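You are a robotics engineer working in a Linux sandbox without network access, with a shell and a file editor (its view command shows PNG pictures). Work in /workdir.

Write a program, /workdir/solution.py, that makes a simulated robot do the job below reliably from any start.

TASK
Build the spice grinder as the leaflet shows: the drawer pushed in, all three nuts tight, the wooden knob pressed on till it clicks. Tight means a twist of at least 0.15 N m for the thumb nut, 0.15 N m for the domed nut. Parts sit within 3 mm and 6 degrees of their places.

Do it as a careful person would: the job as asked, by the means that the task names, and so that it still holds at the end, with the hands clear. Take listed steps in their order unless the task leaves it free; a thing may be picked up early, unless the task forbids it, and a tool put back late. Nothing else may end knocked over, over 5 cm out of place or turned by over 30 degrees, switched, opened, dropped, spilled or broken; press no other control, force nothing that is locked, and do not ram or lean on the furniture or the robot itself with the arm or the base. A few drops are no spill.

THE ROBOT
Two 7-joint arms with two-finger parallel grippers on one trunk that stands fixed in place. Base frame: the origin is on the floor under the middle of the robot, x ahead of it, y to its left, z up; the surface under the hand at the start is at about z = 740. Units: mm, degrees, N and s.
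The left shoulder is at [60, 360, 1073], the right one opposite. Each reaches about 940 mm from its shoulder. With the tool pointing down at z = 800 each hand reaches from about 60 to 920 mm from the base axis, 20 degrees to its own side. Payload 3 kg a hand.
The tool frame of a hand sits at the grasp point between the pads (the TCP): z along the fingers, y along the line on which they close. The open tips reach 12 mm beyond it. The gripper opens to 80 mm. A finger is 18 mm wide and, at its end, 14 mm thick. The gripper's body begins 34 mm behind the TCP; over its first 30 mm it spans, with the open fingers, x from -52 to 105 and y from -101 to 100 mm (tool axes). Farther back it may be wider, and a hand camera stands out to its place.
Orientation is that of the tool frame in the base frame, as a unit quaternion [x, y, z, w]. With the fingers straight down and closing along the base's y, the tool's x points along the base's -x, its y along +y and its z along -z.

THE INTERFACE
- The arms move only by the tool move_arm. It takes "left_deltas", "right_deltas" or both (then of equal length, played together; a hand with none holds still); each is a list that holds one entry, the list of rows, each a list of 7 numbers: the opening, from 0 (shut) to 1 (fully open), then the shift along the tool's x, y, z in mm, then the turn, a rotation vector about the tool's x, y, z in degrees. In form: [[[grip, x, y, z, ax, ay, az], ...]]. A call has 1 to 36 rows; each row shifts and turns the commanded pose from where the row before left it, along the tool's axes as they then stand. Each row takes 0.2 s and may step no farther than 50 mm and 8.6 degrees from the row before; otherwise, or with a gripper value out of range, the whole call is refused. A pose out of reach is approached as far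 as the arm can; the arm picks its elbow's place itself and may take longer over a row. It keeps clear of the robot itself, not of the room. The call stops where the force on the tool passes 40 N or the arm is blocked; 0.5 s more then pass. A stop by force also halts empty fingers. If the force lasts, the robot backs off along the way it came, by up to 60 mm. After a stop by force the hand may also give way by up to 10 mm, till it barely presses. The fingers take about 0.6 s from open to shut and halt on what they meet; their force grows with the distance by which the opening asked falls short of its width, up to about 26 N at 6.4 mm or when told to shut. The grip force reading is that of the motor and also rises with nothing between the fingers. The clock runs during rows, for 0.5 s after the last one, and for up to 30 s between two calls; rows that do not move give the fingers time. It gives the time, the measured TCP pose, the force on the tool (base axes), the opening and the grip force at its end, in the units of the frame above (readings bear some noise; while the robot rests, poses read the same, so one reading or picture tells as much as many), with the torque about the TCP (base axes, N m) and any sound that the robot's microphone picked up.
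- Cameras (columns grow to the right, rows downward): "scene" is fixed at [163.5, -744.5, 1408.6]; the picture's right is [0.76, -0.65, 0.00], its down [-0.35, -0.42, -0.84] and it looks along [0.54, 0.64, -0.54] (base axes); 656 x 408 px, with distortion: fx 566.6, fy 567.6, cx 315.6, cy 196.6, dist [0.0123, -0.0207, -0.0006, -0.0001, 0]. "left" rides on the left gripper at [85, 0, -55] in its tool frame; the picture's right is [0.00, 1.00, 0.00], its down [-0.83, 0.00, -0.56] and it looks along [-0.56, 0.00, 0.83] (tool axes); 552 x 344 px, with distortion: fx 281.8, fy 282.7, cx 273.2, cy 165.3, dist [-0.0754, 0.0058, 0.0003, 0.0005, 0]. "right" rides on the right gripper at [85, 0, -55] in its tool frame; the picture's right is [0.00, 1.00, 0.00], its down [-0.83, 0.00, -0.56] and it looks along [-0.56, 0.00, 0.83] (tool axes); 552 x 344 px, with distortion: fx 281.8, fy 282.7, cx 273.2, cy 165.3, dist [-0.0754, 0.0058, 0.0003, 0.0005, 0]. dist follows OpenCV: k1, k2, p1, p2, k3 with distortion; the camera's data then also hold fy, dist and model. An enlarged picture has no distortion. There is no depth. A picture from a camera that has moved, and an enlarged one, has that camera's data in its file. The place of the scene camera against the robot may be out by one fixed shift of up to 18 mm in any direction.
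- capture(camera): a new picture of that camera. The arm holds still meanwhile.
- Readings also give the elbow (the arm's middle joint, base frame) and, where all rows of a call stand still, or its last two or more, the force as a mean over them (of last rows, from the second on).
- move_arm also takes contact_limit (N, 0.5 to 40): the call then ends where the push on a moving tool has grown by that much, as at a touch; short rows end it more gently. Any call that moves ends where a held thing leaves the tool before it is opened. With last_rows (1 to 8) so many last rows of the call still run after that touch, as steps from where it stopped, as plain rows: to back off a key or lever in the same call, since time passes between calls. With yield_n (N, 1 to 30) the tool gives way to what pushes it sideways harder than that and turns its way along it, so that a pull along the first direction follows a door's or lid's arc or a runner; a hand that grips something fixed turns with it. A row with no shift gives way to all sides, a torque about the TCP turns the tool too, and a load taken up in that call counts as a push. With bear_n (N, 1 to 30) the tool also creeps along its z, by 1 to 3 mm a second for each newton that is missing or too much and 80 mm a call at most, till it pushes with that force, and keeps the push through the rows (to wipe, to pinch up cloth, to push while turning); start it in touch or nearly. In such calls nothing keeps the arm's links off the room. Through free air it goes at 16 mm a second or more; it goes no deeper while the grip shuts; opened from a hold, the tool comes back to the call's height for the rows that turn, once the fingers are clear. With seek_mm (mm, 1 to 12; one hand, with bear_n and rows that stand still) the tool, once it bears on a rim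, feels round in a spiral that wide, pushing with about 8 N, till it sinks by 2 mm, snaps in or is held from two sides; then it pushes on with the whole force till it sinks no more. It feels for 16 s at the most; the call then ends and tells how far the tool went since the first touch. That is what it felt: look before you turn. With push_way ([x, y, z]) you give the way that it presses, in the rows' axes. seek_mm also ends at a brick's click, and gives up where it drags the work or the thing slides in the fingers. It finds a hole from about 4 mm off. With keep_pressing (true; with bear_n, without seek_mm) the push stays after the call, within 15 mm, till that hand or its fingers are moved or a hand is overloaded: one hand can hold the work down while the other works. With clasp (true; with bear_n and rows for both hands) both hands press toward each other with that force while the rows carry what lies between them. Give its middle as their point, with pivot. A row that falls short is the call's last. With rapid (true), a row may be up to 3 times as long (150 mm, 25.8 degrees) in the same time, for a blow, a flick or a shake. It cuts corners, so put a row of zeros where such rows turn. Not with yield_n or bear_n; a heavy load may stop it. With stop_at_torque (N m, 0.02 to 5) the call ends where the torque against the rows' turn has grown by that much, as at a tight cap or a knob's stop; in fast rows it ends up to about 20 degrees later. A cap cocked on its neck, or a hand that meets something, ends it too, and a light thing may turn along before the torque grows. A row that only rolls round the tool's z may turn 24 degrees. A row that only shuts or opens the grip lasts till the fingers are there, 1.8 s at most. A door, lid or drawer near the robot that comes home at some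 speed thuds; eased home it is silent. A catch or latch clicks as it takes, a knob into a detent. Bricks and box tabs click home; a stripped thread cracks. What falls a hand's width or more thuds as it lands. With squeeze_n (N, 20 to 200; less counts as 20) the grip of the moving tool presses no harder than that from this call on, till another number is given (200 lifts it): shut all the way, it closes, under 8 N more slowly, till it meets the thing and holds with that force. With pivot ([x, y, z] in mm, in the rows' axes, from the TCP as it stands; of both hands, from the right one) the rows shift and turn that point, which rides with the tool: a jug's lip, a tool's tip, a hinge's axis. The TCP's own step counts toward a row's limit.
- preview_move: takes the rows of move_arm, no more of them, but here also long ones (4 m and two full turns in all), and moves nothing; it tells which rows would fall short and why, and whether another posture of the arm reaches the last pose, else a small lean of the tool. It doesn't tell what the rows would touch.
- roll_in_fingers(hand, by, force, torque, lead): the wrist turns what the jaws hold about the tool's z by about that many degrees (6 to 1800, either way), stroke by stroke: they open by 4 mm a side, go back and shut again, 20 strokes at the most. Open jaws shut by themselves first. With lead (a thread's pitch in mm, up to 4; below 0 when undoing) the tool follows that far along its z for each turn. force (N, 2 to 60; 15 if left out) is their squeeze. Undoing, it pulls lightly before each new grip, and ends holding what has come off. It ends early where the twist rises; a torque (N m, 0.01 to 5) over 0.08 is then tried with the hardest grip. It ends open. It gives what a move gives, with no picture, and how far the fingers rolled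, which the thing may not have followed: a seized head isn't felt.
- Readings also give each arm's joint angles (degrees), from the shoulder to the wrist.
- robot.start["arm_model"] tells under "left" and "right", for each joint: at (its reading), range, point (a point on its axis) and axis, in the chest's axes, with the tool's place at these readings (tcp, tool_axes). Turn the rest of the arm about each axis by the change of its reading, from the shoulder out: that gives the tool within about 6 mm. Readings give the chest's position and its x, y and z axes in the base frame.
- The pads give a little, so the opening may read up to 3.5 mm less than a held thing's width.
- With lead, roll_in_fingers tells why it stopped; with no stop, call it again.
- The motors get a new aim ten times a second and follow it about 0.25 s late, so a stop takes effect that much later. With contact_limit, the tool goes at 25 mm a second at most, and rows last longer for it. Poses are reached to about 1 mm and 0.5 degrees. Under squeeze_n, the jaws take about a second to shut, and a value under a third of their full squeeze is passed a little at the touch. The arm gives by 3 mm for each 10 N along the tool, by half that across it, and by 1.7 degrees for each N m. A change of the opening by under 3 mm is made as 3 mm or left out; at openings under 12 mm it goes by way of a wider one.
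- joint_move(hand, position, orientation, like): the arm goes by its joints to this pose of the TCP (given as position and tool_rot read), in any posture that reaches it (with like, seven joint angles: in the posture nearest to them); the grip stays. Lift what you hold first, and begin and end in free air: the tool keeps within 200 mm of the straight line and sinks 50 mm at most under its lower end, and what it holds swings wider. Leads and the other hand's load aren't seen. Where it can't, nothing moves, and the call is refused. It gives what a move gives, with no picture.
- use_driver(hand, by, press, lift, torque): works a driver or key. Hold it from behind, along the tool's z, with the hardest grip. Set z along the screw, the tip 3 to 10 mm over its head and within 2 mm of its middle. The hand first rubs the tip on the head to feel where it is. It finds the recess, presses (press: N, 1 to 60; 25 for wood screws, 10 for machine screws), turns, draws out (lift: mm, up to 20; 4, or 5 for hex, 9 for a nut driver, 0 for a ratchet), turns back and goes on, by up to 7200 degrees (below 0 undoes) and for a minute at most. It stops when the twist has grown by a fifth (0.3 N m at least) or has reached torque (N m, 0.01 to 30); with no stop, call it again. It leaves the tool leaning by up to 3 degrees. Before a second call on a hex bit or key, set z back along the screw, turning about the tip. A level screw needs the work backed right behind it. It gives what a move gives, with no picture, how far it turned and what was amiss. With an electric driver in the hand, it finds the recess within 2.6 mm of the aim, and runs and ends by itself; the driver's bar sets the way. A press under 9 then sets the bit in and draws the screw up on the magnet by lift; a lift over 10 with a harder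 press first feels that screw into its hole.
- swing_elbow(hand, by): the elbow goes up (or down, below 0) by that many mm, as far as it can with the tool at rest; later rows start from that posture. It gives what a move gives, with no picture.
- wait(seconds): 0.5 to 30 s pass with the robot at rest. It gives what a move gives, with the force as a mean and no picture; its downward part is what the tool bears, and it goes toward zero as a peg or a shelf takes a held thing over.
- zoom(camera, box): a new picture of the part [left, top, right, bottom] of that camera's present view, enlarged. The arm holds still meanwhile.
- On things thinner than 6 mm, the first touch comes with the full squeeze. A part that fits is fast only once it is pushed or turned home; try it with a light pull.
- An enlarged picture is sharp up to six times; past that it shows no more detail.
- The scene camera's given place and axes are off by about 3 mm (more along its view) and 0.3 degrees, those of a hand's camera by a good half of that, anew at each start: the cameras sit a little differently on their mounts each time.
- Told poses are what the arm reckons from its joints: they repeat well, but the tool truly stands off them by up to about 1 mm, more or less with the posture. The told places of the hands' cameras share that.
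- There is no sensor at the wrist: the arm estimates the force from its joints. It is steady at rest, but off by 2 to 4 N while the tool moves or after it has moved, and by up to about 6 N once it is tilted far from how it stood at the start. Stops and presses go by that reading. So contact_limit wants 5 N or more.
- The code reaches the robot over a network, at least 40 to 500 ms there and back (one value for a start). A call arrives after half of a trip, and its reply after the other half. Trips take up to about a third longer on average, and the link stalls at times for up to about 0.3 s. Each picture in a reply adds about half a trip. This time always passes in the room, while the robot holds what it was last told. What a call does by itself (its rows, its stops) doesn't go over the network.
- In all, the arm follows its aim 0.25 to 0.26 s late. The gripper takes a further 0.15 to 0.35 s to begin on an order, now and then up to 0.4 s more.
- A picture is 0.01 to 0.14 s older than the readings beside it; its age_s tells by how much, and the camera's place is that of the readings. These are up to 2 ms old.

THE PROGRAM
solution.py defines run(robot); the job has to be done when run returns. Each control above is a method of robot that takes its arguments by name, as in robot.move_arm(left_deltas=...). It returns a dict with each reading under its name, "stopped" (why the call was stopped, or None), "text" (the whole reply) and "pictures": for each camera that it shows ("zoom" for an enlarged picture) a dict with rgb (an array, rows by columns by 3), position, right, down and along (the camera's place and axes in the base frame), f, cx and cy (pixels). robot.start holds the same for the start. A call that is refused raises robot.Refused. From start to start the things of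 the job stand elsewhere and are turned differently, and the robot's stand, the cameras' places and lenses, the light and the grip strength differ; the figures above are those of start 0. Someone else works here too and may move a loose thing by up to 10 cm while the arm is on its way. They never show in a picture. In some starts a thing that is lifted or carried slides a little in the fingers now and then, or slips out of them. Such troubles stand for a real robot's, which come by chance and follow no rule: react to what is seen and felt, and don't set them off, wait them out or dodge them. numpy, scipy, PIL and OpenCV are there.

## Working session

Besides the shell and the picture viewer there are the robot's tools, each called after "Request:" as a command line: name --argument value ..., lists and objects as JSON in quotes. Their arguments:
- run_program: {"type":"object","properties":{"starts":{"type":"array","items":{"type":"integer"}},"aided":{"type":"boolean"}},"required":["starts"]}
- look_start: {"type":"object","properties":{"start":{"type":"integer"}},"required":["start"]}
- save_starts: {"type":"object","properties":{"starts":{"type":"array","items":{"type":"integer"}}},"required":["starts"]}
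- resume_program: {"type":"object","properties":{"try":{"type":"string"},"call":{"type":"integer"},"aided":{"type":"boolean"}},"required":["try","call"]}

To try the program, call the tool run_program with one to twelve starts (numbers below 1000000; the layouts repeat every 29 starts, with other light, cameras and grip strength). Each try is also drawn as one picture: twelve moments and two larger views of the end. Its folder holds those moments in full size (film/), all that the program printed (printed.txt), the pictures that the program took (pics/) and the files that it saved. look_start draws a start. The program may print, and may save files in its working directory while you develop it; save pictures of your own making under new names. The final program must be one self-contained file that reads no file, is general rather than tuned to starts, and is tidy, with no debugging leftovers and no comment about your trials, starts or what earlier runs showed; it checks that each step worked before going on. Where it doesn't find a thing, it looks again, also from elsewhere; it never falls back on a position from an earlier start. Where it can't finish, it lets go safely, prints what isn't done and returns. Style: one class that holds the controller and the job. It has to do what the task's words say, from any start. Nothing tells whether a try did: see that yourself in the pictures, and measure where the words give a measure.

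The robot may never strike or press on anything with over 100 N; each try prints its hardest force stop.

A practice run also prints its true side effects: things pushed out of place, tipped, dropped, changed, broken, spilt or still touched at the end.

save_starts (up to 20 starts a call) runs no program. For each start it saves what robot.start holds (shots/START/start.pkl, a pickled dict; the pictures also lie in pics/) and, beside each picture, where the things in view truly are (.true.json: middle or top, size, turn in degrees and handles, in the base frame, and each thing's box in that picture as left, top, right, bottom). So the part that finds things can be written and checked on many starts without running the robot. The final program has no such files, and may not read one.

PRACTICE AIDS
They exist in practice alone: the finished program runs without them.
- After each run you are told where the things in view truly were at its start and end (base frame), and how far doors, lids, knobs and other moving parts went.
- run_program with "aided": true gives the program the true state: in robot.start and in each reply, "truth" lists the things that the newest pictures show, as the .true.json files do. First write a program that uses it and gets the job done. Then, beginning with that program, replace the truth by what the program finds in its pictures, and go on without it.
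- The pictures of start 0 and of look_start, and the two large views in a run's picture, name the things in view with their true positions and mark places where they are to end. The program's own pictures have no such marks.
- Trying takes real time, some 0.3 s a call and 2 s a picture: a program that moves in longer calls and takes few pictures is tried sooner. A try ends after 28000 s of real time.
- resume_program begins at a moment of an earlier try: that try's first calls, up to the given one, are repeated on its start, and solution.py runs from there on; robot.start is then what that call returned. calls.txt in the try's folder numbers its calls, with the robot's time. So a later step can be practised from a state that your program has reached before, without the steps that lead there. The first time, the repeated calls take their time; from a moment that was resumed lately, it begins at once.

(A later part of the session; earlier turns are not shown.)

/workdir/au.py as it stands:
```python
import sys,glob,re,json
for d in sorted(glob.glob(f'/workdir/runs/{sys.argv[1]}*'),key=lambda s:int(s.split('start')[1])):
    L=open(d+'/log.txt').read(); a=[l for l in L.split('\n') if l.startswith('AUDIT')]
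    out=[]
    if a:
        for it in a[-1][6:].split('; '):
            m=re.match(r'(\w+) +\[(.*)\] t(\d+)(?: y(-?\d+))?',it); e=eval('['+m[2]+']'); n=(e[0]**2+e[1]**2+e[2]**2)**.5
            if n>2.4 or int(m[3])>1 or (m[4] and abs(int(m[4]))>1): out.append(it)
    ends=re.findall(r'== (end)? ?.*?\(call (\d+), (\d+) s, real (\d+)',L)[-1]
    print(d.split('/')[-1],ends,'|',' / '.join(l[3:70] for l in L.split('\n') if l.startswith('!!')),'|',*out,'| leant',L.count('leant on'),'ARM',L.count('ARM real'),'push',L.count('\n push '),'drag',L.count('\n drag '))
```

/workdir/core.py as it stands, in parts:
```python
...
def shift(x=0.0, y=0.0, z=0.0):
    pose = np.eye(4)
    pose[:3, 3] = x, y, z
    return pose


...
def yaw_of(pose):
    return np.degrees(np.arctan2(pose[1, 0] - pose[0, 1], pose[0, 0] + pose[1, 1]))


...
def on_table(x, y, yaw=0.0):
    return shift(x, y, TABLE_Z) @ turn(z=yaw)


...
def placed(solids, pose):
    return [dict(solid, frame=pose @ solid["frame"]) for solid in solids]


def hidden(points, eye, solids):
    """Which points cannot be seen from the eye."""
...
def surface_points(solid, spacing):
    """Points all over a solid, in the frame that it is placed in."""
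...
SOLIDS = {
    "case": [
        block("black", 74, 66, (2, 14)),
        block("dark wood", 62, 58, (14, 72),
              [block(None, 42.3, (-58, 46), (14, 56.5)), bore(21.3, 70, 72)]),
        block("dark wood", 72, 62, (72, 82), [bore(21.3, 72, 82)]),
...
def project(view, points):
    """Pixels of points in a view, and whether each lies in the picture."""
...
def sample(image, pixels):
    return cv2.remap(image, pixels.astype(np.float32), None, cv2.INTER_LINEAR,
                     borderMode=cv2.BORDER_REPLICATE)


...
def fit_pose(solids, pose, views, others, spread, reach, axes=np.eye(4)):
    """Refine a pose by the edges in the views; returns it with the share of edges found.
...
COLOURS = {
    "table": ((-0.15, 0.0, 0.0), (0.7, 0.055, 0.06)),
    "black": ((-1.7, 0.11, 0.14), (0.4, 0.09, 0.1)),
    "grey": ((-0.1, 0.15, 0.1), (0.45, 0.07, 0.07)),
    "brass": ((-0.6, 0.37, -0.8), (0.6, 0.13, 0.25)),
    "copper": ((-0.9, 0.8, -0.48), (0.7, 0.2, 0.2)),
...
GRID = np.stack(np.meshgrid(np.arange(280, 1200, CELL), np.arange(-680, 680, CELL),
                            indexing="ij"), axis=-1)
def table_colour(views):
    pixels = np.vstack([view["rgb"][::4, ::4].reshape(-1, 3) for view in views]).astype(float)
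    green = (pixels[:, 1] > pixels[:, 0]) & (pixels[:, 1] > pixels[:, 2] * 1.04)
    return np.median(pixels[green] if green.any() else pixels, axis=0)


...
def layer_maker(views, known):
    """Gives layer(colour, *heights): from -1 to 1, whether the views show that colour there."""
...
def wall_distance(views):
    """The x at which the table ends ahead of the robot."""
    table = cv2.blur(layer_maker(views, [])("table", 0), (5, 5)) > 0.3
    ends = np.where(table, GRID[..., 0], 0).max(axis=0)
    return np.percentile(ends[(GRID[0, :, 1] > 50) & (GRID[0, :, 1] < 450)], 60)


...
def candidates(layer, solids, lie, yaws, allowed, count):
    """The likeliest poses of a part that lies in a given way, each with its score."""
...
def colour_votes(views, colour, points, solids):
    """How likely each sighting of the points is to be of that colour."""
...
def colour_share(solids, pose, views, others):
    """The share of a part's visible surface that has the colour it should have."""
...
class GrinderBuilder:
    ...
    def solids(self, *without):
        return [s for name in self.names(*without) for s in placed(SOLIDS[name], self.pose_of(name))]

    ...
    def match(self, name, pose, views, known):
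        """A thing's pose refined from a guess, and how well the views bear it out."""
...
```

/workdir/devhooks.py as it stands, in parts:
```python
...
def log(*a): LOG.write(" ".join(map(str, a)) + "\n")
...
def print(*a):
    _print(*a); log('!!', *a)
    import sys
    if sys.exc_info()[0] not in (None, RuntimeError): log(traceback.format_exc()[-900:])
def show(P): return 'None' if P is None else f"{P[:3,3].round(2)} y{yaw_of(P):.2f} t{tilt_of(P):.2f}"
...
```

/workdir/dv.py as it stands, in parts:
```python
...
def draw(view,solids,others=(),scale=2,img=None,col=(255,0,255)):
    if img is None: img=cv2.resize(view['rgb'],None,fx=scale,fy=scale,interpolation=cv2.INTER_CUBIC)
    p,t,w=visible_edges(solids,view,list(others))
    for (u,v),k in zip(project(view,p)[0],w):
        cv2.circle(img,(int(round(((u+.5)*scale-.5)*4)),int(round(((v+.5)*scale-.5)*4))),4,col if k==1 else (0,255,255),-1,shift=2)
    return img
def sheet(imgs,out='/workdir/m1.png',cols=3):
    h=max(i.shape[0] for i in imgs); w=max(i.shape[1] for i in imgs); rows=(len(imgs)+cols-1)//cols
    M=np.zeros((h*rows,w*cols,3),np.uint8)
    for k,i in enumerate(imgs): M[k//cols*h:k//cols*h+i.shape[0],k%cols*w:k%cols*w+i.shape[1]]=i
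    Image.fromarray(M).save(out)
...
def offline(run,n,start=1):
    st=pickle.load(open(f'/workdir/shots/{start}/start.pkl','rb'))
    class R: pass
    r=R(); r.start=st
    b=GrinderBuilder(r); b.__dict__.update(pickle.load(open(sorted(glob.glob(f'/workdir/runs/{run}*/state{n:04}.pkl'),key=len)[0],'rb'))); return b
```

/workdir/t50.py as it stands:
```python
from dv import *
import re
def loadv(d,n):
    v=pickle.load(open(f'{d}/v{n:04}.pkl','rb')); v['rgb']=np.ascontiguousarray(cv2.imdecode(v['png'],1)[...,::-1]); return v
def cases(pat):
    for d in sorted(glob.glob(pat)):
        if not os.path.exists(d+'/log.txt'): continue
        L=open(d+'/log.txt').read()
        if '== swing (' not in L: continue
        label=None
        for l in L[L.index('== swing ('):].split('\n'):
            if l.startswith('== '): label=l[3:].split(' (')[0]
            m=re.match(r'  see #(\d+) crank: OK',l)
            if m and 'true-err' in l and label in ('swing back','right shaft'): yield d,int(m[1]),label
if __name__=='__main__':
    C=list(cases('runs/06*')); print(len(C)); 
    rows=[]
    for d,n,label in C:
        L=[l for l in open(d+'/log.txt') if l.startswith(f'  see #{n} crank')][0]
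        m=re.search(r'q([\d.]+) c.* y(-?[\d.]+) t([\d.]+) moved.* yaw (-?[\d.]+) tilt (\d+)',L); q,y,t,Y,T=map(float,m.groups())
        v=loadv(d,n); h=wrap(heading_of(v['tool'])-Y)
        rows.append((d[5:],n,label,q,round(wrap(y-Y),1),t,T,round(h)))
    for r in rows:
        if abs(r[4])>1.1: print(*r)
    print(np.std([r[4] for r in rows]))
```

Request:
run_program --starts '[90,93,95,97,100,101,103,104,105,106,116,117]' --aided true

```text
start 90: the program ran to its end; ended at 1498 s after 725 calls; force stops 0; side effects: none; picture: runs/068_start90/film.png
truly, at the start (base frame, mm): spice grinder case middle [743.0, -95.0, 813.0], turned -15.0 degrees; grinder drawer middle [527.0, 96.0, 762.0], turned 97.0 degrees; grinding ring middle [817.0, 58.0, 751.0], turned -45.0 degrees; cone shaft middle [768.0, 184.0, 791.0], turned -70.0 degrees; copper hopper middle [490.0, 254.0, 761.0], turned -151.0 degrees; iron bridge middle [746.0, -309.0, 754.0], turned -94.0 degrees; white bushing middle [523.0, -98.0, 747.0], turned 58.0 degrees; notched collar middle [506.0, -355.0, 744.0], turned -166.0 degrees; red crank middle [481.0, -3.0, 752.0], turned -170.0 degrees; thumb nut middle [564.0, -229.0, 747.0], turned 87.0 degrees; thumb nut middle [569.0, -45.0, 747.0], turned -72.0 degrees; domed nut middle [691.0, -219.0, 749.0], turned 96.0 degrees; wooden knob middle [584.0, -295.0, 754.0], turned -51.0 degrees; grinder parts rest middle [718.0, -307.0, 745.0], turned -94.0 degrees
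truly, at the end (base frame, mm): spice grinder case middle [702.0, -41.0, 813.0], turned -153.0 degrees; grinder drawer middle [691.0, -22.0, 776.0], turned -153.0 degrees; grinding ring middle [701.0, -41.0, 821.0], turned -8.0 degrees; cone shaft middle [700.0, -42.0, 861.0], turned 18.0 degrees; copper hopper middle [702.0, -41.0, 843.0], turned -156.0 degrees; iron bridge middle [702.0, -41.0, 868.0], turned -153.0 degrees; white bushing middle [701.0, -42.0, 873.0], turned 102.0 degrees; notched collar middle [701.0, -42.0, 885.0], turned -146.0 degrees; red crank middle [662.0, -62.0, 903.0], turned -153.0 degrees; thumb nut middle [755.0, -14.0, 879.0], turned -3.0 degrees; thumb nut middle [648.0, -69.0, 879.0], turned -25.0 degrees; domed nut middle [700.0, -42.0, 909.0], turned 72.0 degrees; wooden knob middle [622.0, -83.0, 918.0], turned -123.0 degrees
case: the ring is not where it was

start 93: the program ran to its end; ended at 489 s after 262 calls; force stops 0; side effects: none; picture: runs/068_start93/film.png
truly, at the start (base frame, mm): spice grinder case middle [526.0, 133.0, 813.0], turned 178.0 degrees; grinder drawer middle [889.0, 80.0, 762.0], turned -104.0 degrees; grinding ring middle [675.0, -63.0, 751.0], turned 136.0 degrees; cone shaft middle [722.0, 243.0, 791.0], turned -69.0 degrees; copper hopper middle [593.0, 352.0, 761.0], turned 9.0 degrees; iron bridge middle [775.0, -215.0, 754.0], turned -102.0 degrees; white bushing middle [782.0, 47.0, 747.0], turned -52.0 degrees; notched collar middle [590.0, -6.0, 744.0], turned -31.0 degrees; red crank middle [574.0, -164.0, 752.0], turned 55.0 degrees; thumb nut middle [603.0, -420.0, 747.0], turned -163.0 degrees; thumb nut middle [749.0, 98.0, 747.0], turned -175.0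 degrees; domed nut middle [671.0, 16.0, 749.0], turned 79.0 degrees; wooden knob middle [638.0, -344.0, 754.0], turned 14.0 degrees; grinder parts rest middle [748.0, -209.0, 745.0], turned -102.0 degrees
truly, at the end (base frame, mm): spice grinder case middle [526.0, 133.0, 813.0], turned 178.0 degrees; grinder drawer middle [889.0, 80.0, 762.0], turned -104.0 degrees; grinding ring middle [675.0, -63.0, 751.0], turned 136.0 degrees; cone shaft middle [722.0, 243.0, 791.0], turned -69.0 degrees; copper hopper middle [593.0, 352.0, 761.0], turned 9.0 degrees; iron bridge middle [775.0, -215.0, 754.0], turned -102.0 degrees; white bushing middle [782.0, 47.0, 747.0], turned -52.0 degrees; notched collar middle [590.0, -6.0, 744.0], turned -31.0 degrees; red crank middle [574.0, -164.0, 752.0], turned 55.0 degrees; thumb nut middle [603.0, -420.0, 747.0], turned -163.0 degrees; thumb nut middle [749.0, 98.0, 747.0], turned -175.0 degrees; domed nut middle [671.0, 16.0, 749.0], turned 79.0 degrees; wooden knob middle [638.0, -344.0, 754.0], turned 14.0 degrees
find: not found: drawer
find: not found: drawer
find: not found: drawer
find: not found: drawer
find: not found: drawer
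find: not found: drawer
find: not found: drawer
find: not found: drawer

start 95: the program ran to its end; ended at 1645 s after 719 calls; force stops 0; side effects: none; picture: runs/068_start95/film.png
truly, at the start (base frame, mm): spice grinder case middle [755.0, 59.0, 813.0], turned -1.0 degrees; grinder drawer middle [560.0, 97.0, 762.0], turned 123.0 degrees; grinding ring middle [881.0, 346.0, 751.0], turned -97.0 degrees; cone shaft middle [719.0, 261.0, 791.0], turned -112.0 degrees; copper hopper middle [573.0, 299.0, 761.0], turned 141.0 degrees; iron bridge middle [772.0, -235.0, 754.0], turned -107.0 degrees; white bushing middle [710.0, -72.0, 747.0], turned -55.0 degrees; notched collar middle [508.0, -149.0, 744.0], turned -40.0 degrees; red crank middle [432.0, -196.0, 752.0], turned -99.0 degrees; thumb nut middle [791.0, -84.0, 747.0], turned -144.0 degrees; thumb nut middle [598.0, -85.0, 747.0], turned -130.0 degrees; domed nut middle [893.0, -108.0, 749.0], turned -51.0 degrees; wooden knob middle [643.0, -218.0, 754.0], turned 114.0 degrees; grinder parts rest middle [745.0, -227.0, 745.0], turned -107.0 degrees
truly, at the end (base frame, mm): spice grinder case middle [622.0, 40.0, 813.0], turned -100.0 degrees; grinder drawer middle [600.0, 43.0, 776.0], turned -100.0 degrees; grinding ring middle [622.0, 39.0, 821.0], turned -42.0 degrees; cone shaft middle [622.0, 39.0, 861.0], turned -109.0 degrees; copper hopper middle [621.0, 39.0, 843.0], turned 165.0 degrees; iron bridge middle [622.0, 40.0, 868.0], turned -100.0 degrees; white bushing middle [622.0, 39.0, 873.0], turned -57.0 degrees; notched collar middle [622.0, 39.0, 885.0], turned -35.0 degrees; red crank middle [614.0, -4.0, 903.0], turned -100.0 degrees; thumb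 nut middle [611.0, -19.0, 879.0], turned -21.0 degrees; thumb nut middle [632.0, 99.0, 879.0], turned 101.0 degrees; domed nut middle [622.0, 39.0, 909.0], turned -89.0 degrees; wooden knob middle [607.0, -48.0, 918.0], turned -1.0 degrees

start 97: the program ran to its end; ended at 1486 s after 817 calls; force stops 0; side effects: none; picture: runs/068_start97/film.png
truly, at the start (base frame, mm): spice grinder case middle [661.0, -20.0, 813.0], turned 76.0 degrees; grinder drawer middle [512.0, 222.0, 762.0], turned 19.0 degrees; grinding ring middle [794.0, -32.0, 751.0], turned -107.0 degrees; cone shaft middle [694.0, 117.0, 791.0], turned -75.0 degrees; copper hopper middle [681.0, 301.0, 761.0], turned 91.0 degrees; iron bridge middle [736.0, -300.0, 754.0], turned -90.0 degrees; white bushing middle [674.0, -219.0, 747.0], turned -160.0 degrees; notched collar middle [578.0, -158.0, 744.0], turned -107.0 degrees; red crank middle [548.0, -239.0, 752.0], turned 0.0 degrees; thumb nut middle [517.0, 78.0, 747.0], turned -150.0 degrees; thumb nut middle [676.0, -146.0, 747.0], turned 56.0 degrees; domed nut middle [819.0, -242.0, 749.0], turned 24.0 degrees; wooden knob middle [612.0, -300.0, 754.0], turned 149.0 degrees; grinder parts rest middle [708.0, -300.0, 745.0], turned -90.0 degrees
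truly, at the end (base frame, mm): spice grinder case middle [621.0, 1.0, 813.0], turned -38.0 degrees; grinder drawer middle [608.0, -16.0, 776.0], turned -38.0 degrees; grinding ring middle [622.0, 1.0, 821.0], turned -133.0 degrees; cone shaft middle [623.0, 1.0, 861.0], turned 133.0 degrees; copper hopper middle [622.0, 2.0, 843.0], turned 97.0 degrees; iron bridge middle [622.0, 1.0, 868.0], turned -38.0 degrees; white bushing middle [622.0, 1.0, 873.0], turned -143.0 degrees; notched collar middle [622.0, 0.0, 885.0], turned -116.0 degrees; red crank middle [657.0, -26.0, 903.0], turned -38.0 degrees; thumb nut middle [668.0, -36.0, 879.0], turned -151.0 degrees; thumb nut middle [574.0, 38.0, 879.0], turned -72.0 degrees; domed nut middle [623.0, 0.0, 909.0], turned 142.0 degrees; wooden knob middle [692.0, -54.0, 918.0], turned 113.0 degrees
seat bridge: the bridge does not come down

start 100: the program ran to its end; ended at 1391 s after 690 calls; force stops 0; side effects: none; picture: runs/068_start100/film.png
truly, at the start (base frame, mm): spice grinder case middle [616.0, -75.0, 813.0], turned 169.0 degrees; grinder drawer middle [516.0, 100.0, 762.0], turned 90.0 degrees; grinding ring middle [877.0, -94.0, 751.0], turned 125.0 degrees; cone shaft middle [746.0, 125.0, 791.0], turned -64.0 degrees; copper hopper middle [587.0, 281.0, 761.0], turned -129.0 degrees; iron bridge middle [663.0, -272.0, 754.0], turned -70.0 degrees; white bushing middle [436.0, -240.0, 747.0], turned -129.0 degrees; notched collar middle [455.0, -82.0, 744.0], turned -65.0 degrees; red crank middle [682.0, -463.0, 752.0], turned 77.0 degrees; thumb nut middle [763.0, -101.0, 747.0], turned 150.0 degrees; thumb nut middle [452.0, -442.0, 747.0], turned -172.0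 degrees; domed nut middle [482.0, -148.0, 749.0], turned -130.0 degrees; wooden knob middle [743.0, -196.0, 754.0], turned 25.0 degrees; grinder parts rest middle [637.0, -282.0, 745.0], turned -70.0 degrees
truly, at the end (base frame, mm): spice grinder case middle [620.0, -1.0, 813.0], turned 179.0 degrees; grinder drawer middle [620.0, 21.0, 776.0], turned 179.0 degrees; grinding ring middle [620.0, -1.0, 821.0], turned 108.0 degrees; cone shaft middle [619.0, -1.0, 861.0], turned -9.0 degrees; copper hopper middle [620.0, -1.0, 843.0], turned -131.0 degrees; iron bridge middle [620.0, -1.0, 868.0], turned -1.0 degrees; notched collar middle [619.0, -1.0, 885.0], turned -64.0 degrees; red crank middle [576.0, -1.0, 903.0], turned 180.0 degrees; thumb nut middle [680.0, -2.0, 879.0], turned 18.0 degrees; thumb nut middle [560.0, 0.0, 879.0], turned -160.0 degrees; domed nut middle [619.0, -1.0, 909.0], turned -91.0 degrees; wooden knob middle [531.0, -1.0, 918.0], turned -87.0 degrees

start 101: the program ran to its end; ended at 889 s after 422 calls; force stops 0; side effects: none; picture: runs/068_start101/film.png
truly, at the start (base frame, mm): spice grinder case middle [752.0, 54.0, 813.0], turned 100.0 degrees; grinder drawer middle [468.0, 102.0, 762.0], turned 90.0 degrees; grinding ring middle [817.0, 211.0, 751.0], turned 161.0 degrees; cone shaft middle [713.0, 338.0, 791.0], turned -103.0 degrees; copper hopper middle [529.0, 266.0, 761.0], turned 36.0 degrees; iron bridge middle [804.0, -164.0, 754.0], turned -107.0 degrees; white bushing middle [810.0, 280.0, 747.0], turned 114.0 degrees; notched collar middle [544.0, -318.0, 744.0], turned 140.0 degrees; red crank middle [606.0, -140.0, 752.0], turned 5.0 degrees; thumb nut middle [606.0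, 152.0, 747.0], turned -24.0 degrees; thumb nut middle [584.0, 25.0, 747.0], turned -113.0 degrees; domed nut middle [563.0, -58.0, 749.0], turned -141.0 degrees; wooden knob middle [594.0, -217.0, 754.0], turned 74.0 degrees; grinder parts rest middle [778.0, -156.0, 745.0], turned -107.0 degrees
truly, at the end (base frame, mm): spice grinder case middle [680.0, 24.0, 813.0], turned -138.0 degrees; grinder drawer middle [665.0, 40.0, 776.0], turned -138.0 degrees; grinding ring middle [680.0, 23.0, 821.0], turned 158.0 degrees; cone shaft middle [679.0, 23.0, 861.0], turned -106.0 degrees; copper hopper middle [679.0, 24.0, 843.0], turned 33.0 degrees; iron bridge middle [680.0, 23.0, 868.0], turned -138.0 degrees; white bushing middle [810.0, 280.0, 747.0], turned 114.0 degrees; notched collar middle [544.0, -318.0, 744.0], turned 140.0 degrees; red crank middle [606.0, -140.0, 752.0], turned 5.0 degrees; thumb nut middle [623.0, 77.0, 747.0], turned -79.0 degrees; thumb nut middle [459.0, -101.0, 747.0], turned -113.0 degrees; domed nut middle [563.0, -58.0, 749.0], turned -141.0 degrees; wooden knob middle [594.0, -217.0, 754.0], turned 74.0 degrees; grinder parts rest middle [778.0, -156.0, 745.0], turned -107.0 degrees
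first thumb nut: the first thumb nut slipped out of the fingers
first thumb nut: the first thumb nut is out of reach
first thumb nut: the first thumb nut is out of reach
first thumb nut: the first thumb nut is out of reach
first thumb nut: the first thumb nut is out of reach
first thumb nut: the first thumb nut is out of reach
first thumb nut: the first thumb nut is out of reach
first thumb nut: the first thumb nut is out of reach

start 103: the program ran to its end; ended at 1887 s after 842 calls; force stops 0; side effects: none; picture: runs/068_start103/film.png
truly, at the start (base frame, mm): spice grinder case middle [694.0, 53.0, 813.0], turned 56.0 degrees; grinder drawer middle [604.0, 292.0, 762.0], turned 66.0 degrees; grinding ring middle [857.0, 186.0, 751.0], turned 86.0 degrees; cone shaft middle [723.0, 199.0, 791.0], turned -55.0 degrees; copper hopper middle [615.0, 429.0, 761.0], turned -172.0 degrees; iron bridge middle [808.0, -180.0, 754.0], turned -90.0 degrees; white bushing middle [511.0, 43.0, 747.0], turned 135.0 degrees; notched collar middle [613.0, -289.0, 744.0], turned -127.0 degrees; red crank middle [854.0, -30.0, 752.0], turned 96.0 degrees; thumb nut middle [753.0, -75.0, 747.0], turned 79.0 degrees; thumb nut middle [578.0, -193.0, 747.0], turned -97.0 degrees; domed nut middle [483.0, -42.0, 749.0], turned 109.0 degrees; wooden knob middle [625.0, -94.0, 754.0], turned -137.0 degrees; grinder parts rest middle [780.0, -180.0, 745.0], turned -90.0 degrees
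truly, at the end (base frame, mm): spice grinder case middle [640.0, 78.0, 813.0], turned -160.0 degrees; grinder drawer middle [633.0, 98.0, 776.0], turned -160.0 degrees; grinding ring middle [640.0, 78.0, 821.0], turned 155.0 degrees; cone shaft middle [639.0, 78.0, 861.0], turned -79.0 degrees; copper hopper middle [640.0, 78.0, 843.0], turned -167.0 degrees; iron bridge middle [640.0, 78.0, 868.0], turned -160.0 degrees; notched collar middle [639.0, 78.0, 885.0], turned -131.0 degrees; red crank middle [599.0, 63.0, 903.0], turned -160.0 degrees; thumb nut middle [584.0, 57.0, 879.0], turned 117.0 degrees; thumb nut middle [696.0, 98.0, 879.0], turned 179.0 degrees; domed nut middle [639.0, 78.0, 909.0], turned -70.0 degrees; wooden knob middle [556.0, 47.0, 918.0], turned -72.0 degrees
ring: the ring slipped out of the fingers
second thumb nut: the second thumb nut slipped out of the fingers
domed nut: the fingers missed the domed nut

start 104: the program ran to its end; ended at 1410 s after 728 calls; force stops 0; side effects: none; picture: runs/068_start104/film.png
truly, at the start (base frame, mm): spice grinder case middle [742.0, 49.0, 813.0], turned -90.0 degrees; grinder drawer middle [550.0, 204.0, 762.0], turned 113.0 degrees; grinding ring middle [830.0, 216.0, 751.0], turned -24.0 degrees; cone shaft middle [823.0, 334.0, 791.0], turned -71.0 degrees; copper hopper middle [509.0, 405.0, 761.0], turned 86.0 degrees; iron bridge middle [785.0, -155.0, 754.0], turned -106.0 degrees; white bushing middle [551.0, 90.0, 747.0], turned 146.0 degrees; notched collar middle [622.0, -5.0, 744.0], turned 26.0 degrees; red crank middle [880.0, 75.0, 752.0], turned -53.0 degrees; thumb nut middle [681.0, -332.0, 747.0], turned 31.0 degrees; thumb nut middle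 [444.0, -154.0, 747.0], turned 178.0 degrees; domed nut middle [803.0, -330.0, 749.0], turned 149.0 degrees; wooden knob middle [503.0, -63.0, 754.0], turned -173.0 degrees; grinder parts rest middle [759.0, -147.0, 745.0], turned -106.0 degrees
truly, at the end (base frame, mm): spice grinder case middle [701.0, 21.0, 813.0], turned -148.0 degrees; grinder drawer middle [689.0, 40.0, 776.0], turned -148.0 degrees; grinding ring middle [701.0, 21.0, 821.0], turned -10.0 degrees; cone shaft middle [700.0, 21.0, 861.0], turned -67.0 degrees; copper hopper middle [701.0, 22.0, 843.0], turned 87.0 degrees; iron bridge middle [701.0, 21.0, 868.0], turned -149.0 degrees; white bushing middle [700.0, 21.0, 873.0], turned -164.0 degrees; notched collar middle [700.0, 21.0, 885.0], turned 46.0 degrees; red crank middle [663.0, -3.0, 903.0], turned -148.0 degrees; thumb nut middle [752.0, 53.0, 879.0], turned -75.0 degrees; thumb nut middle [650.0, -11.0, 879.0], turned -123.0 degrees; domed nut middle [700.0, 20.0, 909.0], turned 77.0 degrees; wooden knob middle [625.0, -27.0, 917.0], turned -73.0 degrees

start 105: the program ran to its end; ended at 1482 s after 666 calls; force stops 0; side effects: none; picture: runs/068_start105/film.png
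truly, at the start (base frame, mm): spice grinder case middle [491.0, 107.0, 813.0], turned -122.0 degrees; grinder drawer middle [742.0, 33.0, 762.0], turned -172.0 degrees; grinding ring middle [847.0, 277.0, 751.0], turned -16.0 degrees; cone shaft middle [775.0, 184.0, 791.0], turned -130.0 degrees; copper hopper middle [590.0, 321.0, 761.0], turned 146.0 degrees; iron bridge middle [743.0, -159.0, 754.0], turned -90.0 degrees; white bushing middle [857.0, 40.0, 747.0], turned -61.0 degrees; notched collar middle [776.0, -276.0, 744.0], turned 161.0 degrees; red crank middle [640.0, -323.0, 752.0], turned 81.0 degrees; thumb nut middle [557.0, -160.0, 747.0], turned 70.0 degrees; thumb nut middle [506.0, -68.0, 747.0], turned 174.0 degrees; domed nut middle [580.0, -292.0, 749.0], turned 73.0 degrees; wooden knob middle [477.0, -174.0, 754.0], turned 92.0 degrees; grinder parts rest middle [715.0, -159.0, 745.0], turned -90.0 degrees
truly, at the end (base frame, mm): spice grinder case middle [576.0, 59.0, 813.0], turned -105.0 degrees; grinder drawer middle [555.0, 65.0, 776.0], turned -105.0 degrees; grinding ring middle [576.0, 59.0, 821.0], turned 17.0 degrees; cone shaft middle [576.0, 58.0, 861.0], turned 66.0 degrees; copper hopper middle [576.0, 59.0, 843.0], turned 160.0 degrees; iron bridge middle [576.0, 60.0, 868.0], turned -106.0 degrees; notched collar middle [576.0, 59.0, 886.0], turned 162.0 degrees; red crank middle [565.0, 17.0, 903.0], turned -105.0 degrees; thumb nut middle [560.0, 1.0, 879.0], turned -153.0 degrees; thumb nut middle [592.0, 117.0, 879.0], turned 74.0 degrees; domed nut middle [575.0, 58.0, 909.0], turned -150.0 degrees; wooden knob middle [553.0, -27.0, 918.0], turned 0.0 degrees

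start 106: the program ran to its end; ended at 1522 s after 744 calls; force stops 0; side effects: none; picture: runs/068_start106/film.png
truly, at the start (base frame, mm): spice grinder case middle [681.0, 12.0, 813.0], turned -101.0 degrees; grinder drawer middle [474.0, 248.0, 762.0], turned -146.0 degrees; grinding ring middle [880.0, -63.0, 751.0], turned -159.0 degrees; cone shaft middle [717.0, 245.0, 791.0], turned -76.0 degrees; copper hopper middle [484.0, -45.0, 761.0], turned 75.0 degrees; iron bridge middle [736.0, -209.0, 754.0], turned -88.0 degrees; white bushing middle [679.0, -118.0, 747.0], turned -93.0 degrees; notched collar middle [447.0, -238.0, 744.0], turned 113.0 degrees; red crank middle [697.0, -383.0, 752.0], turned -105.0 degrees; thumb nut middle [489.0, -444.0, 747.0], turned 120.0 degrees; thumb nut middle [779.0, -110.0, 747.0], turned -90.0 degrees; domed nut middle [478.0, -300.0, 749.0], turned -32.0 degrees; wooden knob middle [594.0, -279.0, 754.0], turned -123.0 degrees; grinder parts rest middle [708.0, -209.0, 745.0], turned -88.0 degrees; leaflet middle [947.0, -399.0, 873.0], turned -82.0 degrees
truly, at the end (base frame, mm): spice grinder case middle [620.0, 39.0, 813.0], turned -148.0 degrees; grinder drawer middle [608.0, 57.0, 776.0], turned -148.0 degrees; grinding ring middle [620.0, 38.0, 821.0], turned -22.0 degrees; cone shaft middle [619.0, 38.0, 861.0], turned -68.0 degrees; copper hopper middle [621.0, 39.0, 843.0], turned 80.0 degrees; iron bridge middle [620.0, 39.0, 868.0], turned -149.0 degrees; notched collar middle [620.0, 38.0, 885.0], turned 121.0 degrees; red crank middle [582.0, 16.0, 903.0], turned -149.0 degrees; thumb nut middle [569.0, 7.0, 879.0], turned 170.0 degrees; thumb nut middle [671.0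, 70.0, 879.0], turned 176.0 degrees; domed nut middle [619.0, 38.0, 909.0], turned -109.0 degrees; wooden knob middle [544.0, -8.0, 918.0], turned -120.0 degrees
hopper: the hopper is not where it was
crank: the crank does not sink over the square

start 116: the program ran to its end; ended at 1428 s after 694 calls; force stops 0; side effects: none; picture: runs/068_start116/film.png
truly, at the start (base frame, mm): spice grinder case middle [726.0, 45.0, 813.0], turned 67.0 degrees; grinder drawer middle [537.0, 155.0, 762.0], turned -121.0 degrees; grinding ring middle [503.0, 7.0, 751.0], turned -130.0 degrees; cone shaft middle [743.0, 229.0, 791.0], turned -116.0 degrees; copper hopper middle [515.0, 315.0, 761.0], turned 106.0 degrees; iron bridge middle [758.0, -214.0, 754.0], turned -84.0 degrees; white bushing middle [811.0, -135.0, 747.0], turned -85.0 degrees; notched collar middle [528.0, -116.0, 744.0], turned 111.0 degrees; red crank middle [574.0, -134.0, 758.0], turned 7.0 degrees; thumb nut middle [526.0, -266.0, 747.0], turned 1.0 degrees; thumb nut middle [693.0, -366.0, 747.0], turned -23.0 degrees; domed nut middle [593.0, 26.0, 749.0], turned -48.0 degrees; wooden knob middle [417.0, -63.0, 754.0], turned 151.0 degrees; grinder parts rest middle [730.0, -217.0, 745.0], turned -84.0 degrees
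truly, at the end (base frame, mm): spice grinder case middle [680.0, 22.0, 813.0], turned -162.0 degrees; grinder drawer middle [674.0, 43.0, 776.0], turned -162.0 degrees; grinding ring middle [680.0, 23.0, 821.0], turned -154.0 degrees; cone shaft middle [679.0, 22.0, 862.0], turned 9.0 degrees; copper hopper middle [681.0, 23.0, 843.0], turned 108.0 degrees; iron bridge middle [680.0, 22.0, 868.0], turned -162.0 degrees; notched collar middle [679.0, 22.0, 885.0], turned 118.0 degrees; red crank middle [638.0, 9.0, 902.0], turned -162.0 degrees; thumb nut middle [738.0, 41.0, 879.0], turned -96.0 degrees; thumb nut middle [623.0, 3.0, 879.0], turned 32.0 degrees; domed nut middle [678.0, 22.0, 909.0], turned 17.0 degrees; wooden knob middle [595.0, -5.0, 916.0], turned 92.0 degrees
collar: the collar is not where it was

start 117: the program ran to its end; ended at 1457 s after 724 calls; force stops 0; side effects: none; picture: runs/068_start117/film.png
truly, at the start (base frame, mm): spice grinder case middle [707.0, 21.0, 813.0], turned -96.0 degrees; grinder drawer middle [674.0, 173.0, 762.0], turned -89.0 degrees; grinding ring middle [474.0, 0.0, 751.0], turned 90.0 degrees; cone shaft middle [759.0, 292.0, 791.0], turned -108.0 degrees; copper hopper middle [505.0, 264.0, 761.0], turned 15.0 degrees; iron bridge middle [729.0, -166.0, 754.0], turned -102.0 degrees; white bushing middle [835.0, 12.0, 747.0], turned -68.0 degrees; notched collar middle [745.0, -362.0, 744.0], turned 55.0 degrees; red crank middle [596.0, -285.0, 752.0], turned 74.0 degrees; thumb nut middle [529.0, -314.0, 747.0], turned 17.0 degrees; thumb nut middle [579.0, -118.0, 747.0], turned 94.0 degrees; domed nut middle [546.0, 50.0, 749.0], turned 24.0 degrees; wooden knob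 middle [504.0, -146.0, 754.0], turned -142.0 degrees; grinder parts rest middle [702.0, -160.0, 745.0], turned -102.0 degrees; leaflet middle [909.0, -348.0, 873.0], turned -90.0 degrees
truly, at the end (base frame, mm): spice grinder case middle [583.0, 21.0, 813.0], turned -104.0 degrees; grinder drawer middle [561.0, 27.0, 776.0], turned -104.0 degrees; grinding ring middle [583.0, 21.0, 821.0], turned 123.0 degrees; cone shaft middle [582.0, 20.0, 861.0], turned 67.0 degrees; copper hopper middle [583.0, 21.0, 843.0], turned 30.0 degrees; iron bridge middle [583.0, 21.0, 868.0], turned -105.0 degrees; notched collar middle [582.0, 21.0, 886.0], turned 62.0 degrees; red crank middle [572.0, -21.0, 903.0], turned -104.0 degrees; thumb nut middle [568.0, -37.0, 879.0], turned 166.0 degrees; thumb nut middle [597.0, 80.0, 879.0], turned -28.0 degrees; domed nut middle [582.0, 20.0, 909.0], turned 75.0 degrees; wooden knob middle [561.0, -65.0, 918.0], turned -79.0 degrees
```

```bash
cd /workdir && python au.py 068 | cut -c1-330; head -c 2500 runs/068_start93/log.txt; ls runs/068_start93/*.pkl | head -30 | tr '\n' ' '
```

```text
068_start90 ('end', '724', '1498', '1224') | case: the ring is not where it was | | leant 0 ARM 0 push 0 drag 0
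068_start93 ('', '229', '429', '566') | find: not found: drawer / find: not found: drawer / find: not found: drawer / find: not found: drawer / find: not found: drawer / find: not found: drawer / find: not found: drawer / find: not found: drawer | drawe [-364.6, 62.6, -15.0] t0 y78 ring [-155.7, 190.7, -70.5] t0 shaft [-192.0, -
068_start95 ('end', '718', '1645', '1173') |  | | leant 0 ARM 2 push 0 drag 0
068_start97 ('end', '816', '1486', '1190') | seat bridge: the bridge does not come down | | leant 0 ARM 0 push 0 drag 0
068_start100 ('end', '689', '1391', '1183') |  | | leant 0 ARM 0 push 0 drag 0
068_start101 ('', '421', '862', '803') | first thumb nut: the first thumb nut slipped out of the fingers / first thumb nut: the first thumb nut is out of reach / first thumb nut: the first thumb nut is out of reach / first thumb nut: the first thumb nut is out of reach / first thumb nut: the first thumb nut is out of reach / fir
068_start103 ('end', '841', '1887', '1427') | ring: the ring slipped out of the fingers / second thumb nut: the second thumb nut slipped out of the fingers / domed nut: the fingers missed the domed nut | | leant 0 ARM 0 push 0 drag 0
068_start104 ('end', '727', '1410', '1168') |  | | leant 0 ARM 0 push 0 drag 0
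068_start105 ('end', '665', '1481', '1112') |  | | leant 0 ARM 3 push 0 drag 0
068_start106 ('end', '743', '1522', '1222') | hopper: the hopper is not where it was / crank: the crank does not sink over the square | | leant 0 ARM 0 push 0 drag 0
068_start116 ('end', '693', '1428', '1125') | collar: the collar is not where it was | | leant 0 ARM 0 push 0 drag 0
068_start117 ('end', '723', '1457', '1223') |  | | leant 0 ARM 0 push 0 drag 0
== find (call 0, 0 s, real 0)
  see #33 bushing: OK q0.77 c0.79 [782.9   47.45 740.66] y-0.01 t1.80 moved(tool) [-0.26 -0.   -0.19] [ 0.83  1.14 -0.05] true-err [0.66 0.47 1.16] yaw -52.0 tilt 0
!! find: not found: drawer
== RECOVER (call 36, 85 s, real 278)
!! find: not found: drawer
== RECOVER (call 68, 143 s, real 342)
!! find: not found: drawer
== RECOVER (call 100, 202 s, real 394)
!! find: not found: drawer
== RECOVER (call 132, 258 s, real 449)
!! find: not found: drawer
== RECOVER (call 164, 315 s, real 498)
   #168 329s r {'by': 8.77733753108987} p[449.1, -519.1, 1160.0] F[0.1, 0.6, -0.5] gap 80.0  
!! find: not found: drawer
== RECOVER (call 197, 373 s, real 534)
!! find: not found: drawer
== RECOVER (call 229, 429 s, real 566)
!! find: not found: drawer
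AUDIT drawe [-364.6, 62.6, -15.0] t0 y78; ring [-155.7, 190.7, -70.5] t0; shaft [-192.0, -116.8, -70.5] t0; hoppe [-59.3, -221.2, -82.0] t0; bridg [-261.0, 339.1, -114.0] t0; bushi [-258.8, 77.0, -126.5] t0; colla [-68.8, 136.7, -141.5] t0; crank [-102.3, 295.1, -150.5] t0 y-123; thumb [-36.3, 550.0, -132.0] t0; thumb [-164.1, 27.2, -132.0] t0; domed [-149.0, 111.9, -160.5] t0; knob [-217.6, 472.8, -162.5] t80
runs/068_start93/state0000.pkl runs/068_start93/state0036.pkl runs/068_start93/state0068.pkl runs/068_start93/state0100.pkl runs/068_start93/state0132.pkl runs/068_start93/state0164.pkl runs/068_start93/state0197.pkl runs/068_start93/state0229.pkl runs/068_start93/v0003.pkl runs/068_start93/v0004.pkl runs/068_start93/v0006.pkl runs/068_start93/v0007.pkl runs/068_start93/v0009.pkl runs/068_start93/v0010.pkl runs/068_start93/v0012.pkl runs/068_start93/v0013.pkl runs/068_start93/v0016.pkl runs/068_start93/v0017.pkl runs/068_start93/v0019.pkl runs/068_start93/v0020.pkl runs/068_start93/v0022.pkl runs/068_start93/v0023.pkl runs/068_start93/v0025.pkl runs/068_start93/v0026.pkl runs/068_start93/v0033.pkl runs/068_start93/v0036.pkl runs/068_start93/v0045.pkl runs/068_start93/v0046.pkl runs/068_start93/v0048.pkl runs/068_start93/v0049.pkl 
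```

```bash
cd /workdir && cat > t55.py <<'EOF'
from t50 import *
d='runs/068_start93'; b=offline('068_start93',36,6)
V=[loadv(d,n) for n in (3,4,6,7,9,10,12,13,16,17,19,20,22,23,25,26)]
for v in V: v['camera']=v['tool']@b.camera_fix[v['hand']]; v['table']=b.table_colour[v['hand']]
print('wall',wall_distance(V[:8]),wall_distance(V))
print({n:(P[:3,3].round(),round(yaw_of(P))) for n,P in b.loose.items()})
T=V[-1]['truth']['drawer'][0]; print(T)
P=on_table(889,80,-104)@shift(y=-9)
for P0 in (on_table(889,80,-104),P):
    print(b.match('drawer',P0,V[:8],[]))
sheet([draw(V[k],placed(SOLIDS['drawer'],on_table(889,80,-104)),scale=1) for k in (2,3,4,6,10,11)])
EOF
python t55.py
```

```text
wall 1090.0 1039.5
{'leaflet': (array([ 952., -246.,  740.]), -87), 'case': (array([527., 133., 740.]), 178), 'hopper': (array([594., 353., 740.]), 0), 'bridge': (array([ 773., -219.,  750.]), 77), 'rest': (array([ 745., -213.,  740.]), 78), 'crank': (array([ 550., -200.,  740.]), 54), 'ring': (array([676., -65., 740.]), 0), 'knob': (array([ 652., -342.,  751.]), -165), 'collar': (array([591.,  -6., 740.]), 0), 'first thumb nut': (array([ 599., -423.,  740.]), 0), 'second thumb nut': (array([750.,  99., 740.]), 0), 'domed nut': (array([671.,  15., 740.]), 0), 'shaft': (array([722., 243., 740.]), 0), 'bushing': (array([783.,  48., 740.]), 0)}
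{'name': 'grinder drawer', 'centre': [889.0, 80.0, 762.0], 'size': [90.0, 126.0, 45.0], 'yaw': -104.0, 'tilt': 0, 'foot_top_z': [740.0, 785.0]}
(array([[ -0.24,   0.97,   0.  , 890.82],
       [ -0.97,  -0.24,   0.  ,  79.97],
       [  0.  ,   0.  ,   1.  , 740.  ],
       [  0.  ,   0.  ,   0.  ,   1.  ]]), np.float64(1.1869835843025944))
(array([[ -0.26,   0.97,   0.  , 881.94],
       [ -0.97,  -0.26,   0.  ,  76.47],
       [  0.  ,   0.  ,   1.  , 740.  ],
       [  0.  ,   0.  ,   0.  ,   1.  ]]), np.float64(0.0))
```

View /workdir/m1.png

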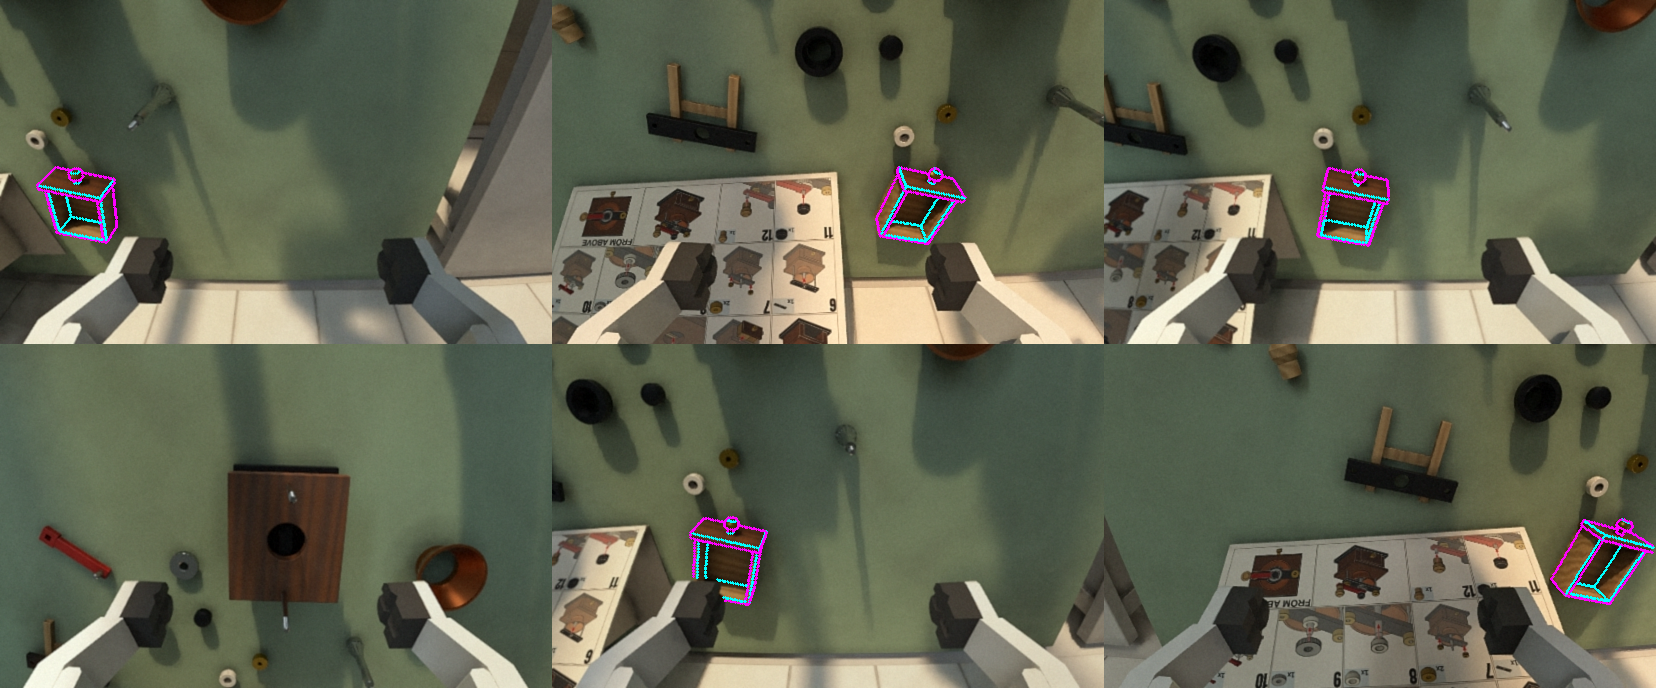

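```bash
cd /workdir && cat >> t55.py <<'EOF'
known=b.solids(*[n for n in b.loose if n not in ('leaflet','case')])
for W in (V[:8],V):
    layer=layer_maker(W,known); allowed=GRID[...,0]<980
    for s,P in candidates(layer,SOLIDS['drawer'],np.eye(4),range(0,360,8),allowed,5):
        Q,e=fit_pose(SOLIDS['drawer'],P,W,known,(3,3,1,.5,.5,4),8); print(round(s,2),show(P),'edges',round(e,2),'col',colour_share(SOLIDS['drawer'],Q,W,known).round(2),show(Q))
P=on_table(890.8,80,-104); S=placed(SOLIDS['drawer'],P)
for s in S:
    for c in COLOURS: print(s['colour'],c,colour_votes(V,c,surface_points(s,4),S).mean().round(2),end='; ')
    print()
for v in (V[3],V[4],V[10]):
    sm=cv2.GaussianBlur(v['rgb'].astype(np.float32),(0,0),.8); r,g,bl=np.moveaxis(np.log((sm+8)/(v['table']+8)),-1,0); Fe=np.dstack([g,r-g,bl-g])
    pts=surface_points(S[0],4); px,seen=project(v,pts); seen[seen]=~hidden(pts[seen],v['camera'][:3,3],S+v['hands']); f=sample(Fe,px[seen][None])[0]
    print(v['table'],np.percentile(f,[10,50,90],axis=0).round(2).T.tolist())
EOF
python t55.py | tail -n +12
```

```text
0.17 [ 732.5 -220.   740. ] yaw -8.00 tilt 0.00 edges 0.19 col 0.13 [ 734.86 -219.49  739.99] yaw -11.39 tilt 0.08
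0.17 [ 735.  -197.5  740. ] yaw 168.00 tilt 0.00 edges 0.18 col 0.13 [ 734.08 -196.24  739.72] yaw 167.21 tilt 0.06
0.15 [487.5 122.5 740. ] yaw 176.00 tilt 0.00 edges 0.36 col 0.04 [494.46 127.33 740.01] yaw 178.32 tilt 0.21
0.15 [507.5 100.  740. ] yaw 88.00 tilt 0.00 edges 0.45 col 0.03 [514.13 106.16 739.91] yaw 87.95 tilt 0.36
0.15 [490. 165. 740.] yaw 176.00 tilt 0.00 edges 0.33 col 0.02 [495.66 163.06 739.63] yaw 177.98 tilt 0.21
0.16 [487.5 122.5 740. ] yaw 176.00 tilt 0.00 edges 0.36 col 0.03 [494.67 127.25 740.15] yaw 178.07 tilt 0.20
0.15 [507.5 102.5 740. ] yaw 88.00 tilt 0.00 edges 0.37 col 0.02 [514.19 106.01 739.91] yaw 87.67 tilt 0.43
0.15 [572.5 157.5 740. ] yaw -176.00 tilt 0.00 edges 0.15 col 0.05 [574.42 155.29 740.38] yaw -174.45 tilt 0.03
0.15 [575.  117.5 740. ] yaw 0.00 tilt 0.00 edges 0.16 col 0.18 [572.79 116.17 740.87] yaw -2.91 tilt 0.20
0.15 [490. 165. 740.] yaw 176.00 tilt 0.00 edges 0.24 col 0.02 [495.85 162.94 739.97] yaw 178.56 tilt 0.02
pale wood table 0.01; pale wood black 0.0; pale wood grey 0.01; pale wood brass 0.24; pale wood copper 0.35; pale wood dark wood 0.04; pale wood pale wood 0.31; pale wood red 0.0; 
dark wood table 0.01; dark wood black 0.0; dark wood grey 0.02; dark wood brass 0.06; dark wood copper 0.63; dark wood dark wood 0.14; dark wood pale wood 0.1; dark wood red 0.01; 
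brass table 0.02; brass black 0.0; brass grey 0.02; brass brass 0.54; brass copper 0.29; brass dark wood 0.01; brass pale wood 0.08; brass red 0.0; 
[ 88. 101.  78.] [[-1.28, -0.32, -0.01], [0.37, 0.49, 0.57], [-0.47, -0.36, -0.2]]
[87. 98. 78.] [[-0.95, -0.61, 0.11], [0.34, 0.4, 0.43], [-0.35, -0.3, -0.21]]
[87. 98. 78.] [[-1.07, -0.65, -0.07], [0.25, 0.41, 0.45], [-0.35, -0.28, -0.16]]
```

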